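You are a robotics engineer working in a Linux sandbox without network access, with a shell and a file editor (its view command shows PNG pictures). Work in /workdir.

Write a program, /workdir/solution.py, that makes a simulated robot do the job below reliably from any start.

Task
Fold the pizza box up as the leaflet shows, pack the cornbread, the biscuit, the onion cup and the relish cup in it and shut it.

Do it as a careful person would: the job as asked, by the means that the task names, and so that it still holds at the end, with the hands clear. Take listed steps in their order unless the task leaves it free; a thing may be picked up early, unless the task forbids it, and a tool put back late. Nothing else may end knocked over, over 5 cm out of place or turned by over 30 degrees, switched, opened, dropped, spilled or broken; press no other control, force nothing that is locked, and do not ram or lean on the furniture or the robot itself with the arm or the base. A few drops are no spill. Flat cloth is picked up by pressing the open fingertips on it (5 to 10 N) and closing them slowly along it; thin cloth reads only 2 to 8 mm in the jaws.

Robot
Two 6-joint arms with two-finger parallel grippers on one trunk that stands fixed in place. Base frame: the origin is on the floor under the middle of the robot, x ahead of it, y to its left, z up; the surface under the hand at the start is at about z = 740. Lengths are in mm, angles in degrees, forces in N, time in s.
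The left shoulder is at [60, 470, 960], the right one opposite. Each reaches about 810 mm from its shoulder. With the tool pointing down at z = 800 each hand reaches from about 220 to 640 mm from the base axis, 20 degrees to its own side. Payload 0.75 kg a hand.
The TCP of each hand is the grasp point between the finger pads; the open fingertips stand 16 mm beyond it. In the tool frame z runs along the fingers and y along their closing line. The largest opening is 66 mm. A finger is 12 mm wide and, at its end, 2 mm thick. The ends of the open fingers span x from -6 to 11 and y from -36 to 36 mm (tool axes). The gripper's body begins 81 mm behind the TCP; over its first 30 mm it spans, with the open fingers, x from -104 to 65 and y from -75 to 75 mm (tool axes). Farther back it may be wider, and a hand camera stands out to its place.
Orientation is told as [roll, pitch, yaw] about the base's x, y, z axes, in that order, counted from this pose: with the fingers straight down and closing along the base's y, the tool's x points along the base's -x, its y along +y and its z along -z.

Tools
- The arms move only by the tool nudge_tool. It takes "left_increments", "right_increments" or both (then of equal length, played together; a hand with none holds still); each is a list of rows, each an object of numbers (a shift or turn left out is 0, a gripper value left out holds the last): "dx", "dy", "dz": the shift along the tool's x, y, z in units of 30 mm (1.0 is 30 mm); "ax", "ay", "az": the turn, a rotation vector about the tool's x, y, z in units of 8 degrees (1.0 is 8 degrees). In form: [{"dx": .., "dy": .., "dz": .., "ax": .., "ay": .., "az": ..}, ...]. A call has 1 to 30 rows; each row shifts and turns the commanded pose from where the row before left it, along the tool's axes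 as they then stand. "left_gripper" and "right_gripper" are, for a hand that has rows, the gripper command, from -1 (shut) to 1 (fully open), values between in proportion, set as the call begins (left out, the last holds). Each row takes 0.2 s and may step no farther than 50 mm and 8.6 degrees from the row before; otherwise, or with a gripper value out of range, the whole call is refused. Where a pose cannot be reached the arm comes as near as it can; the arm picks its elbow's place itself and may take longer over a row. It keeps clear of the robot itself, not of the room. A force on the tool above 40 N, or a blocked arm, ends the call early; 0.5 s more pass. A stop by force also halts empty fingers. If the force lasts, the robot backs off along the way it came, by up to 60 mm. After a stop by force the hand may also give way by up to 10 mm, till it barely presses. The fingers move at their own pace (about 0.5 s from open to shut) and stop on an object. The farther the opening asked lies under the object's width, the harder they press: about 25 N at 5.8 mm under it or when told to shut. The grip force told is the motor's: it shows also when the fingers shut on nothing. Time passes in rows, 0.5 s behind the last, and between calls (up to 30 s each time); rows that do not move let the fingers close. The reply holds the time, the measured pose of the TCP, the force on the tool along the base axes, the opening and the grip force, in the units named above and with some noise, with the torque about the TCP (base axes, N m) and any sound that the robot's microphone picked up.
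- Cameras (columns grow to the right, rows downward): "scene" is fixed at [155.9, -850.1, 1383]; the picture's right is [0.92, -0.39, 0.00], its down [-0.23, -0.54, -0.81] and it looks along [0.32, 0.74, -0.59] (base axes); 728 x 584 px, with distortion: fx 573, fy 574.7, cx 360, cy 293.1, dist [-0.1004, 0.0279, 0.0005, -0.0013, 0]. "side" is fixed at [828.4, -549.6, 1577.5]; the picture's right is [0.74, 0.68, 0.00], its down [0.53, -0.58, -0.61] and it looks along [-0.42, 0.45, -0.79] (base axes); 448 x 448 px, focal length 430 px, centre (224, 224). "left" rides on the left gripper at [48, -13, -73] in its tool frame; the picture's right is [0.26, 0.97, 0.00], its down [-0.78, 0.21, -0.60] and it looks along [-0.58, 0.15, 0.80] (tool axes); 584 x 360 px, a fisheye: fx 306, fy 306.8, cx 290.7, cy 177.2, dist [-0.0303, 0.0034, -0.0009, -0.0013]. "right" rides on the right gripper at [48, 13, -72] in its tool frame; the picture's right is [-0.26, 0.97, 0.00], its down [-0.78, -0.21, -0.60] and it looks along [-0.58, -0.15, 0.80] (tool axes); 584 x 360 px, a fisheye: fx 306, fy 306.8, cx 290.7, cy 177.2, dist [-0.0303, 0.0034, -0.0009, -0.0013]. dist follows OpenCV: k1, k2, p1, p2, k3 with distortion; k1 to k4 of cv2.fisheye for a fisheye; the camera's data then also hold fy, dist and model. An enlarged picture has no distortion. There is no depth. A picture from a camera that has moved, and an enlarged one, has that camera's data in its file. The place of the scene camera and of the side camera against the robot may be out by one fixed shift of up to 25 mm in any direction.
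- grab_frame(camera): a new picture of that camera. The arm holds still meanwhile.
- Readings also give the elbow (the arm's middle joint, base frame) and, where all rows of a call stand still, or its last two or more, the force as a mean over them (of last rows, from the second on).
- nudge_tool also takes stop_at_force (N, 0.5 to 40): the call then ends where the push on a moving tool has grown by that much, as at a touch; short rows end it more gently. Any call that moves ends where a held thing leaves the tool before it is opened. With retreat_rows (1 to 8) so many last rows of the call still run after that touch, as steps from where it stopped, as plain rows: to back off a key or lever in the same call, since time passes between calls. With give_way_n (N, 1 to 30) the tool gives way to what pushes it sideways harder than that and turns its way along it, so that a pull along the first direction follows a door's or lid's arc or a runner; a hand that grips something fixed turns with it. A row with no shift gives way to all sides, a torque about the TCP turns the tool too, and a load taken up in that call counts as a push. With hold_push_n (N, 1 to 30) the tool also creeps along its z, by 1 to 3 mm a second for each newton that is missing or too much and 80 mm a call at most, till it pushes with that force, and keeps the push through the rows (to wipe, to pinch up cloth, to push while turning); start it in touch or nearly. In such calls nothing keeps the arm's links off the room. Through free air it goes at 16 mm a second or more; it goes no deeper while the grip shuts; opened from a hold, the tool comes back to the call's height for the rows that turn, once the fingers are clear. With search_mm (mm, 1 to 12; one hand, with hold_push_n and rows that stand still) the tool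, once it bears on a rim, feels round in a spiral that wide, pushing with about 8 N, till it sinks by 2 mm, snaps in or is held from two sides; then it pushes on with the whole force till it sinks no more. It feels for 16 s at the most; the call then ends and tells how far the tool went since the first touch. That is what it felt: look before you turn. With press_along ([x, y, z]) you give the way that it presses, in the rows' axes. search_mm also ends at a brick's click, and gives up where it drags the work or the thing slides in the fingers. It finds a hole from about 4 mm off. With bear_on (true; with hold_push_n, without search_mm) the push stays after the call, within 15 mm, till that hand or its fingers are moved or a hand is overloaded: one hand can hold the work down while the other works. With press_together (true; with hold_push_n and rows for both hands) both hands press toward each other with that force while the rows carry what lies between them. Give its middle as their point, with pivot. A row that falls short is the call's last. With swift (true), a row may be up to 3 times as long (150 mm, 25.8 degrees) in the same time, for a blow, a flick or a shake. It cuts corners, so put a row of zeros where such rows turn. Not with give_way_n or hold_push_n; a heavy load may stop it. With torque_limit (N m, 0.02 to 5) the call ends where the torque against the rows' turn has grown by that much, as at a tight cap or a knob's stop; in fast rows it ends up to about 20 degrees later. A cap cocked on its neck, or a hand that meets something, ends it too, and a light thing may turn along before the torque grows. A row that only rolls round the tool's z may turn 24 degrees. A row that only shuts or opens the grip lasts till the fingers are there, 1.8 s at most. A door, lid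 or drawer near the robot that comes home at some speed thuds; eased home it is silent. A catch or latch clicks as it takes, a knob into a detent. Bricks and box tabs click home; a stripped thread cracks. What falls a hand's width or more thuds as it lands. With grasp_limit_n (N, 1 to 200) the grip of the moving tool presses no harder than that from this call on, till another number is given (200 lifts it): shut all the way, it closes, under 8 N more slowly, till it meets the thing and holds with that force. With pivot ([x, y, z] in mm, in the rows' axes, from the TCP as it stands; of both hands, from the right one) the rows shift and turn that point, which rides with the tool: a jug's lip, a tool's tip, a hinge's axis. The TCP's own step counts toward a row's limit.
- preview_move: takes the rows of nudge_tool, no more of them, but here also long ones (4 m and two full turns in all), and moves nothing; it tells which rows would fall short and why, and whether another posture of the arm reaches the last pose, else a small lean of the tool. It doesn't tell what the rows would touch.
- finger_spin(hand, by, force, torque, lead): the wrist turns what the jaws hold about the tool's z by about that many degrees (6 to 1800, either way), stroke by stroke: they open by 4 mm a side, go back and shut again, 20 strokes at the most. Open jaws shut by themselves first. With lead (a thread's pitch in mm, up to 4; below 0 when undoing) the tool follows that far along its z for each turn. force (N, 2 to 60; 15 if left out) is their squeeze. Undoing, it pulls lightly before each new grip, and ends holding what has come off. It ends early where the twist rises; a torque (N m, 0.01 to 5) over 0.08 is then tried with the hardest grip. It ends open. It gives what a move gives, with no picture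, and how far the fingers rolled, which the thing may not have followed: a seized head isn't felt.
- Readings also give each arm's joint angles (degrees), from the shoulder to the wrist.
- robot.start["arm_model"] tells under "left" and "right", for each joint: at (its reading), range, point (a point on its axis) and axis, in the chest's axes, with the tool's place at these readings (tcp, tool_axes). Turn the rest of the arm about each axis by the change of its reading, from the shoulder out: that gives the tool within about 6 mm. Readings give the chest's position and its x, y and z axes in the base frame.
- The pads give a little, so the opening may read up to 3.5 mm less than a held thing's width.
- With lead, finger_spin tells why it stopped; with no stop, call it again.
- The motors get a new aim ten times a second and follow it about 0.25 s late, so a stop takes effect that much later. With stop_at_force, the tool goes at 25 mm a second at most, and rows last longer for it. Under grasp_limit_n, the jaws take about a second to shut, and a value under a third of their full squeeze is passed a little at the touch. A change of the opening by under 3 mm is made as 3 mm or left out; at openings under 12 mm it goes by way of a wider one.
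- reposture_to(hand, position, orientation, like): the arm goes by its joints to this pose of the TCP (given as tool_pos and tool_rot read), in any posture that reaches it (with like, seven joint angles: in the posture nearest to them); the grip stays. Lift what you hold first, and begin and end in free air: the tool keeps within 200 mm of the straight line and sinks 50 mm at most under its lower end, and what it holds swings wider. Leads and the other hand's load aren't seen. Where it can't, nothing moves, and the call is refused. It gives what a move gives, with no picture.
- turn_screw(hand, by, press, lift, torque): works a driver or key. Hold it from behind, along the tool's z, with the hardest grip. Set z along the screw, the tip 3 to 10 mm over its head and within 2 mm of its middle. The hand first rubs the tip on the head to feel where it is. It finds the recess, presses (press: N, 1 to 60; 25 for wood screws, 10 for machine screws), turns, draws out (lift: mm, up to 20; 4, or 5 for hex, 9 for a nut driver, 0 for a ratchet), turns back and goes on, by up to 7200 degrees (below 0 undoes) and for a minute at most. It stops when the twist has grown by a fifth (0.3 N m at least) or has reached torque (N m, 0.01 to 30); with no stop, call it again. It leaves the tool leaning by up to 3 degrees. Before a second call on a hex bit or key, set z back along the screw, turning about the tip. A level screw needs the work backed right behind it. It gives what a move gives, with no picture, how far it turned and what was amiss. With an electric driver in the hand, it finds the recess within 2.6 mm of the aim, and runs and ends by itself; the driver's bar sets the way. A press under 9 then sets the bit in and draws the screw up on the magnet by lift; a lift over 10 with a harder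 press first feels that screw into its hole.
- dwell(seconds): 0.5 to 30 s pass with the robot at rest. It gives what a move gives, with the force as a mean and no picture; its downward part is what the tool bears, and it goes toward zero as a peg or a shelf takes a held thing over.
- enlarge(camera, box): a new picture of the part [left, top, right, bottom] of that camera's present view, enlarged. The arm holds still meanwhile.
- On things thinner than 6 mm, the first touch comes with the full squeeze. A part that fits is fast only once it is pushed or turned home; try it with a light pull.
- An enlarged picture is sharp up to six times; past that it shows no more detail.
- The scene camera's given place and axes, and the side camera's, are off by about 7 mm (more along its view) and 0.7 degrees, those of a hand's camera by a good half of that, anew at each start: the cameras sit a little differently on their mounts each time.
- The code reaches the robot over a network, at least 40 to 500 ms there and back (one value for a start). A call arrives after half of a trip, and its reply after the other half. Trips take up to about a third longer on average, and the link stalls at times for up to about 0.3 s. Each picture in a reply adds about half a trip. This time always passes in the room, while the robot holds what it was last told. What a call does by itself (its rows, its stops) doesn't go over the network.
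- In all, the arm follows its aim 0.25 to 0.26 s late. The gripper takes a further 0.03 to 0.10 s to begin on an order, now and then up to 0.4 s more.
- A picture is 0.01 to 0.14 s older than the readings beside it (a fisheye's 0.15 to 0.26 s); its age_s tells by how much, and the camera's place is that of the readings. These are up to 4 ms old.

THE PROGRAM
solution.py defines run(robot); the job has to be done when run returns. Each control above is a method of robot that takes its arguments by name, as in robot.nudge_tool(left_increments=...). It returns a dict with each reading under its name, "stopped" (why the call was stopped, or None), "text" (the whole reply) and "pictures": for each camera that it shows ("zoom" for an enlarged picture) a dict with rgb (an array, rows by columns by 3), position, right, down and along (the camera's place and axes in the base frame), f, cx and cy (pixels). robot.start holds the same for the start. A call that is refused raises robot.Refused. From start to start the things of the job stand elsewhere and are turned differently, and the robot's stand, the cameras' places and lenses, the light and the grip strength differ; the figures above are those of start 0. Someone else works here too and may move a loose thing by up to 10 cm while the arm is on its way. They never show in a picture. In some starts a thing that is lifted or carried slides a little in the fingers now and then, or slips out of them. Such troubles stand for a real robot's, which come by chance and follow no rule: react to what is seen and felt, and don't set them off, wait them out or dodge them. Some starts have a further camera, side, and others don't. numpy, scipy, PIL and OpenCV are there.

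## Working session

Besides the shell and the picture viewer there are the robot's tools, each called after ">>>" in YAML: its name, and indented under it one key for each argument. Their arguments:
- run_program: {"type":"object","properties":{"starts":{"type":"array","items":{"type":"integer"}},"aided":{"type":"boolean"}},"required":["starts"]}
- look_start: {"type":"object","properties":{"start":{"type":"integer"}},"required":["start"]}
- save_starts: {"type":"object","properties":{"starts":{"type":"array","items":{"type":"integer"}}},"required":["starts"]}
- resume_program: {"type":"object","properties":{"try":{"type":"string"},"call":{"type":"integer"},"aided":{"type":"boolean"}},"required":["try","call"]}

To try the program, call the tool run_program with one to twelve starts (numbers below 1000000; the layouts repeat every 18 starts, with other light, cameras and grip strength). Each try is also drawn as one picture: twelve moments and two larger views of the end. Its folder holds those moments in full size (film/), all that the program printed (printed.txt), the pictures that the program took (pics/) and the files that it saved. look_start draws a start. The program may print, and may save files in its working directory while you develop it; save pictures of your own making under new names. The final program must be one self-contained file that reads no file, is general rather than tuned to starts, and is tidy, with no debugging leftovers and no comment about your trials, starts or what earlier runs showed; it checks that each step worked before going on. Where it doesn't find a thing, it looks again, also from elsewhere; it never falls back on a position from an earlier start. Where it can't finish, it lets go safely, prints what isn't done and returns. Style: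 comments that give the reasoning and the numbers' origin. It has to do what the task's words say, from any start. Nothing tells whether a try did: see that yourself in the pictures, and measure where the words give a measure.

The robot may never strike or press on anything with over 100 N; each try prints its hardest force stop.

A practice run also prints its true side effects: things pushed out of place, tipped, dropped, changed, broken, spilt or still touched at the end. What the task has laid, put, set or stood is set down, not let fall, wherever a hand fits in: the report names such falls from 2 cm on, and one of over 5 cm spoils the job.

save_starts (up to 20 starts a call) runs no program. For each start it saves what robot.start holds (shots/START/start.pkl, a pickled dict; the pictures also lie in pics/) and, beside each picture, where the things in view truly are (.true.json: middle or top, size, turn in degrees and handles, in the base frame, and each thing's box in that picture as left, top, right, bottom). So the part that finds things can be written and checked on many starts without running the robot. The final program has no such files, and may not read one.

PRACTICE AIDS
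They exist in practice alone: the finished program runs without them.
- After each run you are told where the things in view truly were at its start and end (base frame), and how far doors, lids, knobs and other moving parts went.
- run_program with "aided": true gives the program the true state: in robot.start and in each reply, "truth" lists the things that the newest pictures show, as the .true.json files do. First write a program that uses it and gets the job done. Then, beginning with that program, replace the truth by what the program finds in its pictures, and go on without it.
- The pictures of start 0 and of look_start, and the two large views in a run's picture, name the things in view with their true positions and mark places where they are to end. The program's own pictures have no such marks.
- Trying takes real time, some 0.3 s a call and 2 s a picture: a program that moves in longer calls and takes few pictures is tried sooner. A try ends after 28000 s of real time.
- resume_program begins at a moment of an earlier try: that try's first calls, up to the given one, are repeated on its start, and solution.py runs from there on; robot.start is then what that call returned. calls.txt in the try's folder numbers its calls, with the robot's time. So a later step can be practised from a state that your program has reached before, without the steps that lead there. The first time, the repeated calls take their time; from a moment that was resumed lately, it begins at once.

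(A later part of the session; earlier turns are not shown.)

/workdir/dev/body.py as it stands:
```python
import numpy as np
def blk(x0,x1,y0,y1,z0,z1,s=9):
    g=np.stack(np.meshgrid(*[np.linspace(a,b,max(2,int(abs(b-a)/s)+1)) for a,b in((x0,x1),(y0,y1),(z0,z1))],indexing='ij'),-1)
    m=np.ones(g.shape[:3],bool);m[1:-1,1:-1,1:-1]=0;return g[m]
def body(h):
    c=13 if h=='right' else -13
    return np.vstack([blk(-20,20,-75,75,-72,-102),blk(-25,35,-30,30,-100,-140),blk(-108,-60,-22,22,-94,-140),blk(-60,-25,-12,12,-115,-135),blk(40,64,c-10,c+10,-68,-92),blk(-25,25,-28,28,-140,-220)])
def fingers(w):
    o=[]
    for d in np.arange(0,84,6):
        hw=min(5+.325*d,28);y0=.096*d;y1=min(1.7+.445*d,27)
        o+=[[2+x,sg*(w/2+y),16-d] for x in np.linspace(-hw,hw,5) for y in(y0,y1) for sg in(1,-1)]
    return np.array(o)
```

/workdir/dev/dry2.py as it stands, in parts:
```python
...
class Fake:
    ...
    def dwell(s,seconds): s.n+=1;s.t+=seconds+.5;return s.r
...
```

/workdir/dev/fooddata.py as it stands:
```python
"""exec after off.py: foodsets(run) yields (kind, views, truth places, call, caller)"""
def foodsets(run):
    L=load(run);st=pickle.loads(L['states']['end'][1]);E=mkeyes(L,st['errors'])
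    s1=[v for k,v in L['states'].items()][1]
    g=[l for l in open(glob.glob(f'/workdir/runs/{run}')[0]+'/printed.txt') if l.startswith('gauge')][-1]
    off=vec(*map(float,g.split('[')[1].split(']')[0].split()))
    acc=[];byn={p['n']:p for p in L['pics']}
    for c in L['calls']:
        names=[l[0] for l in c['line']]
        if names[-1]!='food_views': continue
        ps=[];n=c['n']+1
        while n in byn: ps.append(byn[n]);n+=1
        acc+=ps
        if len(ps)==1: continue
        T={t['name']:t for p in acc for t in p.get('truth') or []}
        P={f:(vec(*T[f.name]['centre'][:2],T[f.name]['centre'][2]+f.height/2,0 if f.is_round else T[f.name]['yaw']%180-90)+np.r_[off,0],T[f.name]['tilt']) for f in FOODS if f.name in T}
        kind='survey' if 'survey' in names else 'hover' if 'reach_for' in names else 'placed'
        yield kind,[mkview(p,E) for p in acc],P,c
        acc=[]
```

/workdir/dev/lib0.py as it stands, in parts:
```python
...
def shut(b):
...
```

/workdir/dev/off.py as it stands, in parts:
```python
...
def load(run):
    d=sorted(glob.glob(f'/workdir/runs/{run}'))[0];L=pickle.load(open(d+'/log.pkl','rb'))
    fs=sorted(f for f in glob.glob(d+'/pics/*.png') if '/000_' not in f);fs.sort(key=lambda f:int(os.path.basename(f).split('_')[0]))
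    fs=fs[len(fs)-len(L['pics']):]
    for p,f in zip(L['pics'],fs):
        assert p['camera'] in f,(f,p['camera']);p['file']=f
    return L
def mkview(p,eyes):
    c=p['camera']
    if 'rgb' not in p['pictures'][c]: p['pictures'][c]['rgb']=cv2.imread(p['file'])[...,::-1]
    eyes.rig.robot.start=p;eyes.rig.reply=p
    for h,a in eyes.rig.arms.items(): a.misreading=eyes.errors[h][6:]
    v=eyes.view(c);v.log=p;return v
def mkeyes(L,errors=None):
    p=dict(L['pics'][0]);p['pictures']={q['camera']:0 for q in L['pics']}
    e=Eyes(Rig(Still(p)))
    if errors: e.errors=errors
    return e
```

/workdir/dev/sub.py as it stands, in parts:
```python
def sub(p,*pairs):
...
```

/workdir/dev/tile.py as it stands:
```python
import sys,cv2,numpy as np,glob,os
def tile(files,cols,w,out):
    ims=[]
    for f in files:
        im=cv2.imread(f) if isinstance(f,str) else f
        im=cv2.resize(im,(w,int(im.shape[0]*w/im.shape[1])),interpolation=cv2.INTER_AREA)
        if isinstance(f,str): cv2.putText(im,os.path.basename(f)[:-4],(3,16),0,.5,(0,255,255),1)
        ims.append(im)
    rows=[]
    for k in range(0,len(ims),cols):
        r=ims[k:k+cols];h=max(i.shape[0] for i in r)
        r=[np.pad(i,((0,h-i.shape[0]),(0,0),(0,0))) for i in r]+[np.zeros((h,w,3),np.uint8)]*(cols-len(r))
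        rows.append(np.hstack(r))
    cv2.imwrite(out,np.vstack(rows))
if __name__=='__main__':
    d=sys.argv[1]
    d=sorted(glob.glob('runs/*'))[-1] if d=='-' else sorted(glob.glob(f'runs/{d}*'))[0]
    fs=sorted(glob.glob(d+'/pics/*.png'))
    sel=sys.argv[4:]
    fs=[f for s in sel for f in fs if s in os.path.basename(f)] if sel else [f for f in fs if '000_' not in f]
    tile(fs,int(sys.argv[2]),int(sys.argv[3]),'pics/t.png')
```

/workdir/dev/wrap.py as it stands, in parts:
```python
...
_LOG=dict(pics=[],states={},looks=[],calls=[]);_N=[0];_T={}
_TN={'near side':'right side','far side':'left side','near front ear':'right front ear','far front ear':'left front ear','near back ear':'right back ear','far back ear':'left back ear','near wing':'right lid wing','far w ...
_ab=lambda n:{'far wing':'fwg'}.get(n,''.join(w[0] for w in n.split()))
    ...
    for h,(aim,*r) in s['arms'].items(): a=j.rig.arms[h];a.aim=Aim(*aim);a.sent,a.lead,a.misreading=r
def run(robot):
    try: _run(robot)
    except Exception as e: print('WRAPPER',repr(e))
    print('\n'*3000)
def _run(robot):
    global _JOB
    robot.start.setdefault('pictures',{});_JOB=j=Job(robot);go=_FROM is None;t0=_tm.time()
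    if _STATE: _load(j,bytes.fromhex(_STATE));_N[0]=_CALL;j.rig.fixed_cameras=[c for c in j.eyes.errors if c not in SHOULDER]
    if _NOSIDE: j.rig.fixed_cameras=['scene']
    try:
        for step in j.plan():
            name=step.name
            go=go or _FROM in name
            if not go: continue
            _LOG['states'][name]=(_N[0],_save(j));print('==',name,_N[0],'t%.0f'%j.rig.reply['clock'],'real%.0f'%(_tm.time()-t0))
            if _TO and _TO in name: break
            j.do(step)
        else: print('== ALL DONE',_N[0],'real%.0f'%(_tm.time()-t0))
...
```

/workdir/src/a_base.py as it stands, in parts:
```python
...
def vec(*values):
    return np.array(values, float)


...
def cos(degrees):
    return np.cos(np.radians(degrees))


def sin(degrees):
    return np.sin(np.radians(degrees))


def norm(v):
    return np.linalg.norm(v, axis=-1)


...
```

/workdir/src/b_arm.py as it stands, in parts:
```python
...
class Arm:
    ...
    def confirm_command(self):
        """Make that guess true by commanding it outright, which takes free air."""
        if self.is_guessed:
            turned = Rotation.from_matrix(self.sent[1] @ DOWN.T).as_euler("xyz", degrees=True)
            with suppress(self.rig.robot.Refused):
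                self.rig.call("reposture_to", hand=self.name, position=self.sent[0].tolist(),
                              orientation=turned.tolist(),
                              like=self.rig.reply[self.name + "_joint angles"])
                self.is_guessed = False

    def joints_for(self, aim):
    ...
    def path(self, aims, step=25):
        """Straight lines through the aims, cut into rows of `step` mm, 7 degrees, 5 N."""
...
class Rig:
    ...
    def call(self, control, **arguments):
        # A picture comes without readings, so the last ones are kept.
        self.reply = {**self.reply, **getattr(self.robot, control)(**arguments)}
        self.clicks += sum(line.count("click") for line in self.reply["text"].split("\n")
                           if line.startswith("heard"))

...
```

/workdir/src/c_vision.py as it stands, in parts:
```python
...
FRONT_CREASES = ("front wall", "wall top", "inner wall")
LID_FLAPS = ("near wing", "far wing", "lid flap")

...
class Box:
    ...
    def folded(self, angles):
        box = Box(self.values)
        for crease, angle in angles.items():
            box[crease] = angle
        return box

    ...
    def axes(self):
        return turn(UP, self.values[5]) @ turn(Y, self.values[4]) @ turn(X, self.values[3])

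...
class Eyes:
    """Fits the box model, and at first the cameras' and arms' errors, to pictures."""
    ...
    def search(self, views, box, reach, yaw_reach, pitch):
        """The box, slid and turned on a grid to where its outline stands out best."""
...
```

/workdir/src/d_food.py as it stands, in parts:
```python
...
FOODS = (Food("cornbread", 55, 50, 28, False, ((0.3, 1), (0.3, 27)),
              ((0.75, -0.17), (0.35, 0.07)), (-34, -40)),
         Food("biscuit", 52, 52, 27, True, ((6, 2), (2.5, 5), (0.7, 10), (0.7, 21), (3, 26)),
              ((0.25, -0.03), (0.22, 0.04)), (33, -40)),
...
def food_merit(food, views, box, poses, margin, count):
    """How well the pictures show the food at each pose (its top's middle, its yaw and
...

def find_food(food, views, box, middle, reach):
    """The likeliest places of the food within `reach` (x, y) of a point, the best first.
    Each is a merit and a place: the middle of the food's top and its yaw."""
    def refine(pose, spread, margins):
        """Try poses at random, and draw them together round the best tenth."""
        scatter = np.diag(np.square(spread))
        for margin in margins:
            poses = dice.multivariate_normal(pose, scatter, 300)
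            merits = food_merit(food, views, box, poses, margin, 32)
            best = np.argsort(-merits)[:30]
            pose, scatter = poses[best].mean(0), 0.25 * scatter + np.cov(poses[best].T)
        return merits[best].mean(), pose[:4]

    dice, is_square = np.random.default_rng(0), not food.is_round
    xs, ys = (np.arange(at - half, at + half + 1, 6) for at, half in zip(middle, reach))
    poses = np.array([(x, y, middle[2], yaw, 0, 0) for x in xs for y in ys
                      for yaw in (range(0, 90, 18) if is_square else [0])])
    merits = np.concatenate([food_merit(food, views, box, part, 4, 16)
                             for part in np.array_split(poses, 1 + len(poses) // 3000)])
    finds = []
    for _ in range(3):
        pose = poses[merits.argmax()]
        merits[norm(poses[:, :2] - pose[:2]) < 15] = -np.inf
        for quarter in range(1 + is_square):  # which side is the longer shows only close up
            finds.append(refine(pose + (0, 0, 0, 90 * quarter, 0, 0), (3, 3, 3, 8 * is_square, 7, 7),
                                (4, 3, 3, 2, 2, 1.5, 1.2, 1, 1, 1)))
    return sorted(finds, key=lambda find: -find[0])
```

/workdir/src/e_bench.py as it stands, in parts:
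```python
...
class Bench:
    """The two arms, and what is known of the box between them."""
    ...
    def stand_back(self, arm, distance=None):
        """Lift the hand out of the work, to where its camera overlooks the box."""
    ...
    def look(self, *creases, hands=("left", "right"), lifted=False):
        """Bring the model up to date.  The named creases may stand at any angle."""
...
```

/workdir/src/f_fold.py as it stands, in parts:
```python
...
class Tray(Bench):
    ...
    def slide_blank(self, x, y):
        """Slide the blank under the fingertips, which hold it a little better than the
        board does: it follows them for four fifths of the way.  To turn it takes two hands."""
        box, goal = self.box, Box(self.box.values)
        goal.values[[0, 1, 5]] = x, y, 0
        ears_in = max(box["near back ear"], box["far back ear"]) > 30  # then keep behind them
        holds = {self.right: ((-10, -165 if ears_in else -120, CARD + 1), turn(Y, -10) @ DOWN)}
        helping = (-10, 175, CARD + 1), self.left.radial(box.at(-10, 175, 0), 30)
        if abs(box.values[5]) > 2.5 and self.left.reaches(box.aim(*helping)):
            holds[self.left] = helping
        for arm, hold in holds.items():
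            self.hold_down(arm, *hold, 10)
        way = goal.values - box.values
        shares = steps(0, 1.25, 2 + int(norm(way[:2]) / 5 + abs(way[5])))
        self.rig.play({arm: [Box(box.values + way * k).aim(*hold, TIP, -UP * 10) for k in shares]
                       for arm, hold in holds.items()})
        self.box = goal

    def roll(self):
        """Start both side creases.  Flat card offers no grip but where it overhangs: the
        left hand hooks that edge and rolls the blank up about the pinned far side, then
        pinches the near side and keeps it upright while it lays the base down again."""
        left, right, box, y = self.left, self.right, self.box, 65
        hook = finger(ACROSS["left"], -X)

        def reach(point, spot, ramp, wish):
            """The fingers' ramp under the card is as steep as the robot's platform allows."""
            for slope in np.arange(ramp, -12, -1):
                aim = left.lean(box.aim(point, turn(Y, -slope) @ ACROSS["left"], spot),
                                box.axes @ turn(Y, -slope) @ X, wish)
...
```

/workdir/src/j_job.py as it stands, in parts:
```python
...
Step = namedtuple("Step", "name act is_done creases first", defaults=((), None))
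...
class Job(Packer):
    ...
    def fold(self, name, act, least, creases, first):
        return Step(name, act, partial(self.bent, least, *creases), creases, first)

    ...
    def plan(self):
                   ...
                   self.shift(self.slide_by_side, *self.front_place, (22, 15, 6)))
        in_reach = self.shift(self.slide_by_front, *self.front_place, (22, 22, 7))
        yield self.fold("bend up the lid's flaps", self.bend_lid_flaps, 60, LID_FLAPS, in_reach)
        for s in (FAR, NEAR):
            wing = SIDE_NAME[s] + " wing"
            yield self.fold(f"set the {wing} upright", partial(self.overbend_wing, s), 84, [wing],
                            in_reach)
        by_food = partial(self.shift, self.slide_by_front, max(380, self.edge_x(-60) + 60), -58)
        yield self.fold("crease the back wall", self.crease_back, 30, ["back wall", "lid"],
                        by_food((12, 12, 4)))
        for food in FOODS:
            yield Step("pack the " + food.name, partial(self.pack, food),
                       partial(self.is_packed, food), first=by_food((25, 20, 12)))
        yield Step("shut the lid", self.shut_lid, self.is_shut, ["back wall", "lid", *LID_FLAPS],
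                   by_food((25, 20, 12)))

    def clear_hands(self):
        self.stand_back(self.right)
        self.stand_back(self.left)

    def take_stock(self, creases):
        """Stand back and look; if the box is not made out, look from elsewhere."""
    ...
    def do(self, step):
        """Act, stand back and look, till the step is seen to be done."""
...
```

```bash
cd /workdir; cat dev/ft.sh dev/foodtest.py dev/sub.py; cat dev/off.py
```

```text
export OMP_NUM_THREADS=1; python3 /workdir/dev/foodtest.py "$1" hover,placed neg $2 > /tmp/a.txt 2>&1 & python3 /workdir/dev/foodtest.py "$1" survey $2 | tail -22; wait; tail -26 /tmp/a.txt
"""python3 dev/foodtest.py runglob kinds [v]"""
exec(open('/workdir/dev/off.py').read());exec(open('/workdir/dev/fooddata.py').read())
def ff(f,V,box,near):
    F=find_food(f,V,box,*((vec(460,130,box.origin[2]+33),(260,350)) if near is None else (near,(102,102))))
    if near is not None: F=sorted([(m-norm((p-near)[:2])/1000,p) for m,p in F],key=lambda a:-a[0])
    ff.last=[round(float(m),2) for m,_ in F],F[0][1];return F[0][1] if F[0][0]>(.08 if near is None else .18) else None
R={};rg=np.random.default_rng(1);t0=time.time()
for d in sorted(glob.glob('/workdir/runs/'+sys.argv[1])):
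    r=d.split('/')[-1]
    for kind,V,P,c in foodsets(r):
        if kind not in sys.argv[2]: continue
        if 'noside' in sys.argv: V=[v for v in V if v.camera!='side']
        box=Box(c['box'])
        for f,(p,t) in P.items():
            near=None
            if kind!='survey':
                if norm((c['at']['left']-p[:3])[:2])>20: continue
                near=p+rg.normal(size=4)*(4,4,2,4)
            q=ff(f,V,box,near);m,pose=ff.last;e=pose[:4]-p;e[3]=(e[3]+90)%180-90
            R.setdefault((kind,f.name),[]).append(np.r_[e,norm(pose[4:])-t,m[0]])
            if kind=='survey': R.setdefault(('second',f.name),[]).append(np.r_[[0]*5,m[1+(not f.is_round)]])
            if q is None or np.any(np.abs(e)>(9,7,5,8)): print(r,c['n'],kind,f.name,e,'tilt',t,pose[4:],m[:3])
            if near is not None and 'neg' in sys.argv:
                g=FOODS[(FOODS.index(f)+rg.integers(1,4))%4];ff(g,V,box,near);R.setdefault(('wrong',g.name),[]).append(np.r_[[0]*5,ff.last[0][0]*(g not in P or norm((ff.last[1]-P[g][0])[:2])>12)])
                a=rg.uniform(0,360);ff(f,V,box,near+(55*cos(a),55*sin(a),0,0));R.setdefault(('away',f.name),[]).append(np.r_[[0]*5,ff.last[0][0]*(norm((ff.last[1][:4]-p)[:2])>12)])
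for k,v in sorted(R.items()):
    v=np.array(v);print(*k,*(np.median(v,0)[:4],1.5*np.median(np.abs(v-np.median(v,0)),0)[:4])*bool(v[0,0]),'merit %.2f %.2f %.2f'%tuple(np.percentile(v[:,5],[0,50,100])))
print('time',round(time.time()-t0))
def sub(p,*pairs):
    s=open(p).read()
    for a,b in zip(pairs[::2],pairs[1::2]):
        if isinstance(a,tuple):
            i=s.index(a[0]);j=s.index(a[1],i) if a[1] else len(s);s=s[:i]+b+s[j:]
        else:
            assert a in s,a;s=s.replace(a,b)
    open(p,'w').write(s)
"""offline helpers"""
import sys,glob,pickle,json,os,time
sys.path.insert(0,'/workdir/dev')
for f in sorted(glob.glob('/workdir/src/*.py')): exec(compile(open(f).read(),f,'exec'))
from tile import tile
np.set_printoptions(precision=1,suppress=True,linewidth=200)
class Still:
    def __init__(s,start): s.start=start
    def grab_frame(s,camera): return s.start
def truth(n):
    T={}
    for f in glob.glob(f'/workdir/shots/{n}/pics/*.true.json'):
        for t in json.load(open(f))['things']: T[t['name']]=t
    return T
def overlay(v,box,z=2,crop=True):
    im=cv2.resize(np.uint8(v.picture['rgb'][...,::-1]*(.6+.4*v.clear[...,None])),None,fx=z,fy=z,interpolation=cv2.INTER_CUBIC)
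    c=v.contour(box);P=(v.project(c.points)+.5)*z-.5
    for p,o in zip(P,c.outline): cv2.circle(im,tuple(np.int32(p*16)),24,(0,255,0) if o else (255,0,255),-1,cv2.LINE_AA,4)
    if crop and len(P)>5:
        m=(P.min(0)+P.max(0))/2;h=max(np.ptp(P[:,0])/2,np.ptp(P[:,1])/1.4)+25
        im=cv2.getRectSubPix(im,(int(2*h),int(1.4*h)),tuple(map(float,m)))
    return im
def load(run):
    d=sorted(glob.glob(f'/workdir/runs/{run}'))[0];L=pickle.load(open(d+'/log.pkl','rb'))
    fs=sorted(f for f in glob.glob(d+'/pics/*.png') if '/000_' not in f);fs.sort(key=lambda f:int(os.path.basename(f).split('_')[0]))
    fs=fs[len(fs)-len(L['pics']):]
    for p,f in zip(L['pics'],fs):
        assert p['camera'] in f,(f,p['camera']);p['file']=f
    return L
def mkview(p,eyes):
    c=p['camera']
    if 'rgb' not in p['pictures'][c]: p['pictures'][c]['rgb']=cv2.imread(p['file'])[...,::-1]
    eyes.rig.robot.start=p;eyes.rig.reply=p
    for h,a in eyes.rig.arms.items(): a.misreading=eyes.errors[h][6:]
    v=eyes.view(c);v.log=p;return v
def mkeyes(L,errors=None):
    p=dict(L['pics'][0]);p['pictures']={q['camera']:0 for q in L['pics']}
    e=Eyes(Rig(Still(p)))
    if errors: e.errors=errors
    return e
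```

```bash
cd /workdir; cat dev/dry2.py; echo -------; cat dev/dryfood.py; echo ------; cat dev/drywrap.py; echo -----; cat dev/x_quick.py dev/x_truthfood.py; echo ----; cat dev/fooddata.py
```

```text
"""kinematic dry run of src: python3 dev/dry2.py layout [edge]"""
exec(open('/workdir/dev/off.py').read())
import traceback
from body import body,fingers
from scipy.spatial import cKDTree
BODY={h:body(h) for h in SHOULDER}
class Fake:
    class Refused(Exception): pass
    def __init__(s,n):
        s.start=pickle.load(open(f'/workdir/shots/{n}/start.pkl','rb'));s.r=dict(s.start);s.c={};s.q={};s.n=0;s.rows=0;s.t=0;s.last=None
    def nudge_tool(s,**k):
        s.n+=1;s.r=dict(s.r);msg={}
        for h in SHOULDER:
            if h+'_gripper' in k: s.r[h+'_opening']=max(6,33*(k[h+'_gripper']+1))
            if h+'_gripper' in k and k.get('grasp_limit_n',200)<50 and k[h+'_gripper']<0: s.r[h+'_opening']=49
        N=max(len(k.get(h+'_increments',[])) for h in SHOULDER);s.t+=N*.2+1
        for i in range(N):
            Q={}
            for h in SHOULDER:
                if h+'_increments' in k:
                    row=k[h+'_increments'][i];p,R=s.c[h];d=30*vec(*[row[a] for a in('dx','dy','dz')]);w=8*vec(*[row[a] for a in('ax','ay','az')])
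                    if norm(d)>48.9 or norm(w)>8.49: msg['STEP '+h]=i
                    s.c[h]=(p+R@d,R@turn(w))
                q=inverse(h,*s.c[h]);D=np.degrees(q)
                if D[1]>80 or D[2]<8 or D[4]>125 or D[4]<5 or abs(D[5])>174 or abs(D[3])>174: msg['LIMIT '+h]=D.round().astype(int).tolist()
                s.q[h]=np.clip(s.q.get(h,q),q-FRICTION_LAG,q+FRICTION_LAG);p,R=forward(h,s.q[h]+SAG*own_weight(h,q));s.r[h+'_tool_pos']=list(p);s.r[h+'_tool_rot']=list(Rotation.from_matrix(R@np.diag([-1.,1,-1])).as_euler('xyz',degrees=True))
                Q[h]=p+np.vstack([BODY[h],fingers(s.r[h+'_opening'])])@R.T
                if ((Q[h][:,0]<183)&(Q[h][:,2]<834)|(Q[h][:,0]<163)&(Q[h][:,2]<880)).any(): msg['PLATFORM '+h]=i
                if norm(J.rig.arms[h].aim.force)==0 and 'travel' in [f.name for f in traceback.extract_stack()] and h+'_increments' in k:
                    P=J.box.points(*DENSE);d=cKDTree(P).query(Q[h])[0].min()
                    if d<15: msg['BOX '+h]=min(round(d),msg.get('BOX '+h,99))
            d=cKDTree(Q['left']).query(Q['right'],distance_upper_bound=30)[0].min()
            if d<15: msg['CLOSE']=min(round(d),msg.get('CLOSE',99))
        at=[(f.name,f.lineno) for f in traceback.extract_stack() if hasattr(Job,f.name) and f.name!='do']
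        if msg and (at,list(msg))!=s.last: print('  ',s.n,at,msg)
        s.last=(at,list(msg));return s.r
    def dwell(s,seconds): s.n+=1;s.t+=seconds+.5;return s.r
iy,ix=np.nonzero(BLANK_CHART[::12,::12]>=0);DENSE=BLANK_CHART[::12,::12][iy,ix],np.c_[ix*6-200,iy*6-400,0*ix+1.5]
Job.look=lambda s,*a,**k:None
def cal(self):
    for arm in (self.right,self.left): self.stand_back(arm,400)
    for arm in (self.left,self.right):
        for *place,spin,ay,ax in CALIBRATION_POSES[arm.name]: arm.travel(arm.lean(Aim(WORK_MIDDLE+place,turn(Y,ay)@turn(UP,spin)@DOWN),X,ax))
        self.stand_back(arm,400)
    self.box.values[:2]=T['pizza box']['centre'][:2];self.board_edge=vec(0,self.box.values[0]-170)
Job.calibrate=cal;Job.wait_until=lambda *a:None
if os.path.exists('/workdir/dev/dryfood.py'): exec(open('/workdir/dev/dryfood.py').read())
TRIES=1
for n in sys.argv[1:]:
    T=truth(n);F=Fake(n);J=Job(F);F.c={h:a.sent for h,a in J.rig.arms.items()};J.rig.clicks=2;print('layout',n)
    for step in J.plan():
        try: J.do(step)
        except StepFailed as e: print('FAIL',step.name,e)
    print('calls',F.n,'time',round(F.t))
-------
def find_food(food,views,near=None):
    t=T[food.name];return near if near is not None else vec(*t['centre'][:2],t['centre'][2]+14,0 if food.is_round else t['yaw']+90)
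Job.food_views=lambda *a:[]
_pg=Job.plan_grip
def pg(s,f,p):
    a,b=_pg(s,f,p)
    if os.environ.get('V'): print('   ',f.name,'tilt',round(np.degrees(np.arccos(-a.axes[2,2]))),'yaw',round(np.degrees(np.arctan2(a.axes[1,1],a.axes[0,1]))))
    return a,b
Job.plan_grip=pg
------
"""runs the built solution.py (with wrapper) on the kinematic fake"""
import sys,os;n=sys.argv[1];sys.argv=sys.argv[:1]
exec(open('/workdir/dev/dry2.py').read())
os.chdir('/tmp');G={'__name__':'x'};exec(compile(open('/workdir/solution.py').read(),'solution.py','exec'),G)
T=truth(n);F=Fake(n);K=G['Job']
def cal2(s):
    global J;J=s;F.c={h:a.sent for h,a in s.rig.arms.items()};s.rig.clicks=2;cal(s)
K.calibrate=cal2;K.look=K.wait_until=lambda *a,**k:None
Fake.grab_frame=lambda s,camera:dict(pictures=s.start['pictures'],truth=list(T.values()),text='',stopped=None)
G['run'](F)
-----
def _plan(self):
    yield Step("find the blank", self.calibrate, lambda: self.board_edge is not None)
    Job.look=lambda *a,**k:None
    self.box.values[[0,1,5]]=max(380,self.edge_x(-60)+75),-58,0
    for food in FOODS:
        yield Step("pack the " + food.name, partial(self.pack, food), partial(self.is_packed, food))
    self.survey()
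Job.plan=_plan
def find_food(food,views,near=None):
    t=_truth(_LOG['pics'][-len(views):])[0].get(food.name)
    if t is None: return None
    p=vec(*t['centre'][:2],t['centre'][2]+14,0 if food.is_round else t['yaw']%180-90)
    p[:3]+=_OFF
    if near is not None: print('   ',food.name,p-near,'tilt',t['tilt'])
    return None if near is not None and norm((p-near)[:3])>25 else p
_OFF=np.zeros(3);_cal=Job.calibrate
def _c2(self):
    _cal(self);_OFF[:]=self.box.origin-vec(*_truth(_LOG['pics'][-2:])[0]['pizza box']['centre'][:2],752);print('gauge',_OFF)
Job.calibrate=_c2
----
"""exec after off.py: foodsets(run) yields (kind, views, truth places, call, caller)"""
def foodsets(run):
    L=load(run);st=pickle.loads(L['states']['end'][1]);E=mkeyes(L,st['errors'])
    s1=[v for k,v in L['states'].items()][1]
    g=[l for l in open(glob.glob(f'/workdir/runs/{run}')[0]+'/printed.txt') if l.startswith('gauge')][-1]
    off=vec(*map(float,g.split('[')[1].split(']')[0].split()))
    acc=[];byn={p['n']:p for p in L['pics']}
    for c in L['calls']:
        names=[l[0] for l in c['line']]
        if names[-1]!='food_views': continue
        ps=[];n=c['n']+1
        while n in byn: ps.append(byn[n]);n+=1
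        acc+=ps
        if len(ps)==1: continue
        T={t['name']:t for p in acc for t in p.get('truth') or []}
        P={f:(vec(*T[f.name]['centre'][:2],T[f.name]['centre'][2]+f.height/2,0 if f.is_round else T[f.name]['yaw']%180-90)+np.r_[off,0],T[f.name]['tilt']) for f in FOODS if f.name in T}
        kind='survey' if 'survey' in names else 'hover' if 'reach_for' in names else 'placed'
        yield kind,[mkview(p,E) for p in acc],P,c
        acc=[]
```

```bash
cd /workdir; cat > /tmp/e.py <<'EOF'
import sys; sys.path.insert(0,'/workdir/dev')
from sub import sub
sub('src/d_food.py',
'((0.75, -0.17), (0.35, 0.07))','((0.62, -0.125), (0.3, 0.07))',
'((6, 2), (2.5, 5), (0.7, 10), (0.7, 21), (3, 26))','((6, 1), (3, 3), (1.5, 7), (1.5, 22), (3, 26))',
('def find_food(',None),'''def find_food(food, views, box, middle, reach):
    """The likeliest places of the food within `reach` (x, y) of a point, the best first.
    Each is a merit and a place: the middle of the food's top and its yaw."""
    def refine(pose, margins, count):
        """Try poses at random, and draw them together round the best tenth."""
        scatter = np.diag(np.square((3, 3, 3, 8 * is_square, 7, 7)))
        for margin in margins:
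            poses = dice.multivariate_normal(pose, scatter, count)
            merits = food_merit(food, views, box, poses, margin, 32)
            best = np.argsort(-merits)[:count // 10]
            pose, scatter = poses[best].mean(0), 0.25 * scatter + np.cov(poses[best].T)
        return merits[best].mean(), pose

    def ranked(finds):
        return sorted(finds, key=lambda find: -find[0])

    dice, is_square = np.random.default_rng(0), not food.is_round
    xs, ys = (np.arange(at - half, at + half + 1, 6) for at, half in zip(middle, reach))
    grid = np.array([(x, y, middle[2], yaw, 0, 0) for x in xs for y in ys
                     for yaw in (range(0, 90, 18) if is_square else [0])])
    merits = np.concatenate([food_merit(food, views, box, part, 4, 16)
                             for part in np.array_split(grid, 1 + len(grid) // 3000)])
    rough = []
    for _ in range(12):
        pose = grid[merits.argmax()]
        merits[norm(grid[:, :2] - pose[:2]) < 15] = -np.inf
        rough.append(refine(pose, (3, 2, 1.5), 120))
    # Which side of a square food is the longer shows only in the fine fit.
    fine = [refine(pose + (0, 0, 0, 90 * quarter, 0, 0), (4, 3, 3, 2, 2, 1.5, 1.2, 1, 1, 1), 300)
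            for _, pose in ranked(rough)[:3] for quarter in range(1 + is_square)]
    return [(merit, pose[:4]) for merit, pose in ranked(fine)]
''')
EOF
python3 /tmp/e.py; nproc; sh dev/ft.sh '06[01]*'
```

```text
2
060_start16 204 survey biscuit [ 1.3 -6.2  8.6  0. ] tilt 0 [] [0.15, 0.12, 0.07]
second biscuit merit 0.05 0.14 0.46
second cornbread merit 0.26 0.48 0.65
second onion cup merit -0.05 0.47 0.63
second relish cup merit 0.10 0.48 0.63
survey biscuit [ 1.5  0.4 -0.8  0. ] [1.9 1.3 1.6 0. ] merit 0.15 0.35 0.48
survey cornbread [ 1.  -0.5 -1.  -0.1] [1.6 2.2 1.1 0.8] merit 0.33 0.48 0.65
survey onion cup [ 0.8 -0.2 -2.2  0. ] [1.5 1.9 1.  0. ] merit 0.36 0.55 0.63
survey relish cup [ 0.9 -0.6 -2.1 -0. ] [1.7 1.2 1.4 0. ] merit 0.31 0.48 0.63
time 224
away biscuit merit 0.00 0.00 0.00
away cornbread merit 0.00 0.00 0.00
away onion cup merit 0.00 0.00 0.00
away relish cup merit 0.00 0.00 0.00
hover biscuit [1.4 0.6 0.1 0. ] [1.8 2.3 1.  0. ] merit 0.43 0.52 0.60
hover cornbread [ 1.8 -1.3 -2.3  0.5] [3.3 1.6 0.8 1.1] merit 0.57 0.64 0.68
hover onion cup [ 1.1  0.5 -1.   0. ] [3.8 1.1 1.  0. ] merit 0.42 0.67 0.76
hover relish cup [ 1.   1.  -1.5 -0. ] [2.2 2.  1.  0. ] merit 0.48 0.64 0.71
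placed biscuit [ 1.3  1.5 -0.6 -0. ] [1.5 1.7 1.6 0. ] merit 0.28 0.35 0.47
placed cornbread [-0.2 -0.4 -1.2  0.1] [1.3 1.5 1.4 0.8] merit 0.50 0.57 0.64
placed onion cup [-0.1  0.5 -0.6 -0. ] [1.1 2.  0.8 0. ] merit 0.53 0.66 0.78
placed relish cup [ 0.4  0.4 -1.   0. ] [1.  1.1 0.6 0. ] merit 0.59 0.69 0.78
wrong biscuit merit -0.09 0.00 0.07
wrong cornbread merit -0.20 0.00 0.05
wrong onion cup merit -0.24 -0.06 0.05
wrong relish cup merit -0.12 -0.01 0.07
time 278
```

```bash
cd /workdir; cat > dev/dryfood.py <<'EOF'
def find_food(food,views,box,middle,reach):
    t=T[food.name]
    return [(.5,middle.copy() if reach[0]<150 else vec(*t['centre'][:2],t['centre'][2]+14,0 if food.is_round else t['yaw']+90))]
Eyes.view=lambda *a:None
Eyes.scan_lid=lambda s,v,b:b.folded({'back wall':38})
Job.check_still=lambda *a:None
_pg=Job.plan_grip
def pg(s,f,p):
    a,b=_pg(s,f,p)
    if os.environ.get('V'): print('   ',f.name,'tilt',round(np.degrees(np.arccos(-a.axes[2,2]))),'yaw',round(np.degrees(np.arctan2(a.axes[1,1],a.axes[0,1]))))
    return a,b
Job.plan_grip=pg
EOF
cat > /tmp/e.py <<'EOF'
import sys; sys.path.insert(0,'/workdir/dev')
from sub import sub
sub('dev/dry2.py',"    def dwell(s,seconds)","    def reposture_to(s,**k): s.n+=1;return s.r\n    def dwell(s,seconds)")
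EOF
python3 /tmp/e.py; python3 dev/dry2.py 4 12 17 2>&1 | cut -c1-220 | tail -50
```

```text
layout 4
   150 [('fold_ear', 166)] {'CLOSE': 9}
FAIL crease the back wall could not crease the back wall
calls 482 time 1239
layout 12
   41 [('roll', 90)] {'PLATFORM left': 5}
   150 [('fold_ear', 166)] {'CLOSE': 9}
FAIL crease the back wall could not crease the back wall
calls 482 time 1240
layout 17
   150 [('fold_ear', 166)] {'CLOSE': 9}
FAIL crease the back wall could not crease the back wall
calls 482 time 1235
```

```bash
cd /workdir; cat > /tmp/e.py <<'EOF'
import sys; sys.path.insert(0,'/workdir/dev')
from sub import sub
sub('src/j_job.py',
'''        yield self.fold("crease the back wall", self.crease_back, 30, ["back wall", "lid"],
                        by_food((12, 12, 4)))
''','''        yield Step("crease the back wall", self.crease_back, partial(self.bent, 30, "back wall"),
                   ["back wall", "lid"], by_food((12, 12, 4)))
''',
'''    def clear_hands(self):
        self.stand_back(self.right)
        self.stand_back(self.left)

''','')
open('src/j_job.py','a').write('''

def run(robot):
    job = Job(robot)
    plan = job.plan()
    for step in plan:
        try:
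            job.do(step)
        except StepFailed as trouble:
            for arm in (job.right, job.left):
                with suppress(StepFailed):
                    job.stand_back(arm)
            later = ["all the rest"] if job.board_edge is None else [rest.name for rest in plan]
            print(f"Gave up: {trouble}.  Not done:", "; ".join([step.name] + later))
            return
    print("The box is folded, packed and shut.")
''')
sub('src/b_arm.py',
'''            with suppress(self.rig.robot.Refused):
                self.rig.call("reposture_to", hand=self.name, position=self.sent[0].tolist(),
                              orientation=turned.tolist(),
                              like=self.rig.reply[self.name + "_joint angles"])
                self.is_guessed = False
''','''            self.rig.call("reposture_to", hand=self.name, position=self.sent[0].tolist(),
                          orientation=turned.tolist(),
                          like=self.rig.reply[self.name + "_joint angles"])
            self.is_guessed = bool(self.rig.reply["stopped"])
''',
'''        # A picture comes without readings, so the last ones are kept.
        self.reply = {**self.reply, **getattr(self.robot, control)(**arguments)}
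''','''        try:
            news = getattr(self.robot, control)(**arguments)
        except self.robot.Refused as refusal:
            news = {"stopped": f"the robot refused: {refusal}", "text": ""}
        self.reply = {**self.reply, **news}  # a picture comes without readings
''')
EOF
python3 /tmp/e.py
cat > dev/stilltest.py <<'EOF'
exec(open('/workdir/dev/off.py').read());exec(open('/workdir/dev/fooddata.py').read())
rg=np.random.default_rng(0)
def sc(E,V,b): return [E.search(V,b,r,y,8)[1] for r,y in ((8,8/3),(104,16))]
for d in sorted(glob.glob('/workdir/runs/'+sys.argv[1])):
    r=d.split('/')[-1];L=load(r);E=mkeyes(L,pickle.loads(L['states']['end'][1])['errors']);A=[];B=[];t=time.time()
    for e in L['looks'][::2]:
        V=[mkview(p,E) for p in L['pics'][e['first']:e['last']]]
        V=[v for v in V if v.camera=='scene']
        b=Box(e['after']);h,el=sc(E,V,b);A.append((h,el))
        a=rg.uniform(0,360);b.values[:2]+=rg.uniform(18,50)*vec(cos(a),sin(a));B.append(sc(E,V,b))
    A,B=np.array(A),np.array(B)
    print(r,'still here',A[:,0].round(),'max ratio',(A[:,1]/A[:,0]).max().round(2),'moved ratio',np.sort(B[:,1]/np.maximum(B[:,0],1))[:5],round((time.time()-t)/len(A)/2,2))
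EOF
python3 dev/stilltest.py '061*'
```

```text
061_start1 still here [76. 60. 48. 61. 65. 36. 65. 63. 59. 71. 73. 73. 74.] max ratio 1.0 moved ratio [1.  1.  1.5 1.5 1.6] 0.16
061_start12 still here [107.  76.  74.  94.  94.  94. 116. 117. 126. 134. 135. 135. 115.] max ratio 1.0 moved ratio [2.  2.1 2.2 2.3 2.4] 0.21
061_start15 still here [ 68.  26.  29.  55.  53.  78. 102.  90. 106.  94.  96.  94.  99.] max ratio 1.25 moved ratio [1.  1.  1.1 1.5 1.6] 0.2
061_start4 still here [107.  91.  91.  84. 106. 111. 107. 106. 131.  94. 123. 122. 115. 117.  98.  77.] max ratio 1.0 moved ratio [1.5 1.6 1.6 1.8 2.2] 0.22
061_start5 still here [109.  88. 103. 104. 104.  87. 103. 117. 117. 109. 109. 109.] max ratio 1.0 moved ratio [1.  1.1 1.1 1.3 1.3] 0.23
061_start7 still here [72. 38. 32. 39. 40. 81. 47. 38. 39. 41. 40. 40. 20.] max ratio 1.04 moved ratio [1.  1.  1.2 1.5 1.7] 0.15
```

```bash
cd /workdir; cat > dev/looktest.py <<'EOF'
"""python3 dev/looktest.py runglob filter [noside]: re-run Bench.look on logged pictures"""
exec(open('/workdir/dev/off.py').read())
TN={'near side':'right side','far side':'left side','near front ear':'right front ear','far front ear':'left front ear','near back ear':'right back ear','far back ear':'left back ear','near wing':'right lid wing','far wing':'left lid wing'}
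ab=lambda n:{'far wing':'fwg'}.get(n,''.join(w[0] for w in n.split()))
M=[0];_m=Bench.match
def m(s,*a): M[0]=_m(s,*a);return M[0]
Bench.match=m
for d in sorted(glob.glob('/workdir/runs/'+sys.argv[1])):
    r=d.split('/')[-1];L=load(r)
    for e in L['looks']:
        if sys.argv[2]!='all' and sys.argv[2] not in e['args'] and sys.argv[2]!=str(e['n']): continue
        E=mkeyes(L,e['errors']);P=L['pics'][e['first']:e['last']];V=[mkview(p,E) for p in P if 'noside' not in sys.argv or p['camera']!='side']
        B=Bench.__new__(Bench);B.eyes=E;B.rig=E.rig;B.rig.wait=lambda s:0;B.glance=lambda *a:V;B.box=Box(e['before']);t=time.time()
        args=list(e['args'])
        if 'back wall' in args and 'lid' not in args: args.append('lid')
        if 'lid' in args and Box(e['before'])['lid']>60: args=['back wall','lid',*LID_FLAPS]
        try: B.look(*args,**e['kw'])
        except StepFailed as x: print(x)
        T={t['name'].replace('pizza box ',''):t for p in P for t in p.get('truth') or []};A={p.name:T[TN.get(p.name,p.name)]['now'] for p in PANELS[1:] if TN.get(p.name,p.name) in T};b=B.box
        print(r,e['n'],'m%.2f'%M[0],b.values[[0,1,5]],T.get('pizza box',{}).get('centre',[])[:2],' '.join(f"{ab(n)}={b[n]:.0f}/{A.get(n,-1):.0f}" for n in PANEL_INDEX if n in args or n in A and abs(A[n]-b[n])>10),'%.1fs'%(time.time()-t))
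EOF
export OMP_NUM_THREADS=1; python3 dev/looktest.py '061*' 'back wall' > /tmp/a.txt & python3 dev/looktest.py '058*' 'back wall' noside > /tmp/b.txt; python3 dev/looktest.py '061*' 'back wall' noside >> /tmp/b.txt; wait; cat /tmp/a.txt; echo; cat /tmp/b.txt
```

```text
061_start1 492 m0.76 [378.7 -54.6   0.3] [381.0, -49.0] iw=98/84 bw=36/39 l=13/10 lf=68/78 9.9s
061_start1 644 m0.79 [380.1 -55.    0.1] [382.0, -50.0] iw=98/84 bw=87/88 l=95/94 lf=66/86 nw=116/93 fwg=115/94 10.3s
061_start1 670 m0.80 [380.2 -55.3   0.1] [382.0, -50.0] iw=98/84 bw=88/88 l=94/94 lf=68/-1 nw=115/93 fwg=114/-1 8.2s
061_start12 495 m0.78 [374.2 -69.2  -0.4] [373.0, -70.0] bw=38/-1 l=12/11 5.3s
061_start12 647 m0.78 [378.  -61.2  -0.3] [376.0, -62.0] bw=49/-1 l=45/45 lf=78/79 nw=93/92 fwg=91/91 7.8s
061_start12 673 m0.76 [400.  -54.3   1.6] [398.0, -55.0] bw=49/-1 l=47/46 lf=77/79 nw=91/90 fwg=88/89 8.0s
061_start15 490 m0.73 [376.9 -56.5   0.3] [376.0, -56.0] bw=37/-1 l=11/10 6.1s
061_start15 642 m0.83 [378.  -55.5   0.5] [377.0, -55.0] bw=87/88 l=94/93 lf=66/86 nw=105/94 fwg=113/96 7.7s
061_start15 668 m0.80 [378.2 -56.1   0.5] [] bw=87/88 l=95/94 lf=67/86 nw=113/94 fwg=115/-1 7.8s
061_start4 567 m0.75 [384.2 -60.7  -1.5] [379.0, -67.0] bw=37/39 l=15/12 5.9s
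061_start4 747 m0.75 [382.2 -55.5   9.2] [377.0, -61.0] bw=90/88 l=90/92 lf=66/87 nw=87/96 fwg=114/94 7.7s
061_start4 773 m0.75 [383.  -58.5   8.8] [378.0, -64.0] bw=89/88 l=93/94 lf=72/86 nw=113/-1 fwg=115/94 7.8s
061_start5 494 m0.77 [390.4 -54.6  -1.1] [387.0, -62.0] bw=9/-1 l=41/40 5.8s
061_start5 646 m0.81 [390.7 -54.   -1.2] [387.0, -62.0] bw=7/-1 l=39/38 lf=77/79 nw=92/93 fwg=83/84 7.9s
061_start7 494 m0.82 [377.7 -57.1  -0.3] [379.0, -64.0] bw=35/-1 l=15/11 5.7s
061_start7 674 m0.84 [380.7 -59.3  -0.1] [382.0, -65.0] bw=88/88 l=93/93 lf=67/86 nw=113/95 fwg=113/95 7.7s
061_start7 700 m0.85 [380.4 -62.1   0.1] [] bw=88/88 l=94/94 lf=67/86 nw=114/94 fwg=115/-1 7.7s

058_start1 465 m0.75 [377.  -58.9  -0.5] [380.0, -53.0] bw=14/16 l=45/43 6.6s
058_start1 491 m0.72 [381.9 -53.7   0.3] [385.0, -47.0] wt=90/76 bw=23/23 l=78/78 lf=78/78 nw=93/92 fwg=94/94 8.9s
058_start1 517 m0.61 [382.2 -57.    1. ] [385.0, -48.0] wt=90/74 bw=79/34 l=77/123 lf=89/78 nw=97/100 fwg=102/100 14.5s
058_start1 543 m0.71 [384.9 -53.5   1.3] [388.0, -47.0] wt=90/73 bw=22/23 l=82/81 lf=77/78 nw=89/92 fwg=94/94 5.6s
058_start11 483 m0.73 [392.  -61.1   0.1] [387.0, -58.0] bw=14/-1 l=44/42 4.7s
058_start11 509 m0.71 [390.3 -55.1   2.3] [386.0, -51.0] wt=89/76 iw=88/103 bw=24/-1 l=78/78 lf=78/79 nw=94/94 fwg=98/97 6.4s
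058_start11 535 m0.69 [388.5 -56.9   4.6] [384.0, -53.0] wt=89/74 iw=88/105 bw=24/-1 l=81/81 lf=78/79 nw=94/94 fwg=98/97 6.3s
058_start11 561 m0.68 [384.9 -58.9   6.7] [380.0, -55.0] wt=89/73 iw=88/106 bw=24/-1 l=82/82 lf=78/79 nw=94/94 fwg=98/97 6.3s
058_start12 480 m0.78 [378.9 -59.6  -0.8] [377.0, -59.0] bw=15/-1 l=45/44 4.4s
058_start12 506 m0.72 [381.9 -51.5   0.3] [380.0, -50.0] wt=90/78 iw=89/101 bw=27/-1 l=75/76 lf=78/79 nw=95/94 fwg=96/95 5.9s
058_start12 532 m0.71 [384.1 -48.4   1.5] [382.0, -47.0] wt=90/76 iw=89/103 bw=27/-1 l=78/79 lf=78/79 nw=96/94 fwg=95/95 6.0s
058_start12 558 m0.71 [385.3 -46.4   2.4] [383.0, -46.0] wt=90/75 iw=89/104 bw=27/-1 l=79/80 lf=78/79 nw=96/94 fwg=94/95 5.9s
058_start15 478 m0.71 [378.5 -53.8   0.2] [377.0, -53.0] bw=8/-1 l=53/52 4.8s
058_start15 504 m0.72 [378.3 -52.2   0.2] [377.0, -52.0] bw=6/-1 l=49/48 lf=74/76 nw=89/91 fwg=91/93 6.3s
058_start15 517 m0.72 [378.4 -52.2   0.2] [377.0, -52.0] bw=6/-1 l=49/48 lf=75/76 nw=89/91 fwg=91/93 6.3s
058_start15 530 m0.72 [378.5 -52.3   0.2] [377.0, -52.0] bw=6/-1 l=49/48 lf=79/76 nw=89/91 fwg=91/93 6.1s
058_start4 554 m0.75 [388.5 -63.   -0.3] [383.0, -69.0] bw=16/18 l=45/43 4.5s
058_start4 580 m0.72 [388.9 -62.8   1.3] [384.0, -68.0] wt=89/78 iw=87/101 bw=28/-1 l=76/76 lf=77/78 nw=94/93 fwg=94/94 6.2s
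058_start4 593 m0.73 [388.9 -66.5   1.4] [384.0, -72.0] wt=89/78 iw=87/101 bw=28/-1 l=75/75 lf=78/78 nw=94/93 fwg=94/94 6.2s
058_start4 619 m0.71 [392.9 -69.6   3.1] [388.0, -75.0] wt=89/75 iw=87/104 bw=29/-1 l=79/80 lf=78/78 nw=94/93 fwg=95/-1 6.2s
058_start7 481 m0.78 [380.2 -61.4  -0.1] [381.0, -68.0] bw=16/-1 l=45/44 4.1s
058_start7 507 m0.70 [379.6 -55.9   0.9] [380.0, -64.0] wt=90/78 iw=89/101 bw=27/-1 l=76/76 lf=79/79 nw=92/96 fwg=98/97 5.8s
058_start7 533 m0.68 [381.  -54.7   1.4] [382.0, -63.0] wt=90/76 iw=89/102 bw=28/-1 l=76/77 lf=79/79 nw=94/96 fwg=98/97 5.0s
058_start7 559 m0.67 [379.6 -51.2   3.7] [381.0, -60.0] wt=89/76 iw=89/103 bw=28/-1 l=76/78 lf=80/79 nw=94/96 fwg=97/97 5.2s
061_start1 492 m0.74 [378.2 -55.    0.4] [381.0, -49.0] iw=98/84 bw=37/39 l=12/10 lf=67/78 4.2s
061_start1 644 m0.78 [379.8 -55.    0.1] [382.0, -50.0] iw=98/84 bw=87/88 l=95/94 lf=65/86 nw=117/93 fwg=114/94 6.1s
061_start1 670 m0.80 [379.9 -55.2   0.1] [382.0, -50.0] iw=98/84 bw=88/88 l=95/94 lf=68/-1 nw=118/93 fwg=116/-1 5.5s
061_start12 495 m0.79 [374.5 -70.1  -0.4] [373.0, -70.0] bw=38/-1 l=12/11 4.1s
061_start12 647 m0.77 [377.9 -62.   -0.3] [376.0, -62.0] bw=49/-1 l=45/45 lf=78/79 nw=94/92 fwg=91/91 5.3s
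061_start12 673 m0.75 [400.  -55.    1.6] [398.0, -55.0] bw=49/-1 l=47/46 lf=77/79 nw=92/90 fwg=88/89 6.4s
061_start15 490 m0.73 [376.8 -56.4   0.3] [376.0, -56.0] bw=38/-1 l=10/10 4.9s
061_start15 642 m0.83 [378.3 -55.1   0.5] [377.0, -55.0] bw=87/88 l=95/93 lf=66/86 nw=114/94 fwg=114/96 6.6s
061_start15 668 m0.79 [378.2 -55.7   0.5] [] bw=87/88 l=95/94 lf=67/86 nw=113/94 fwg=115/-1 6.6s
061_start4 567 m0.76 [384.9 -60.5  -1.5] [379.0, -67.0] bw=37/39 l=14/12 4.6s
061_start4 747 m0.73 [382.5 -55.5   9.2] [377.0, -61.0] bw=89/88 l=91/92 lf=67/87 nw=87/96 fwg=114/94 6.3s
061_start4 773 m0.75 [383.7 -58.3   8.8] [378.0, -64.0] bw=89/88 l=93/94 lf=72/86 nw=113/-1 fwg=115/94 6.0s
061_start5 494 m0.78 [391.1 -54.3  -1.1] [387.0, -62.0] bw=9/-1 l=41/40 4.9s
061_start5 646 m0.83 [391.4 -53.8  -1.2] [387.0, -62.0] bw=7/-1 l=40/38 lf=77/79 nw=92/93 fwg=83/84 6.5s
061_start7 494 m0.77 [378.2 -56.4  -0.3] [379.0, -64.0] bw=35/-1 l=15/11 4.6s
061_start7 674 m0.80 [381.1 -57.8  -0.1] [382.0, -65.0] bw=87/88 l=95/93 lf=64/86 nw=112/95 fwg=58/95 5.9s
061_start7 700 m0.84 [381.  -61.1   0. ] [] bw=87/88 l=94/94 lf=67/86 nw=105/94 fwg=116/-1 5.4s
```

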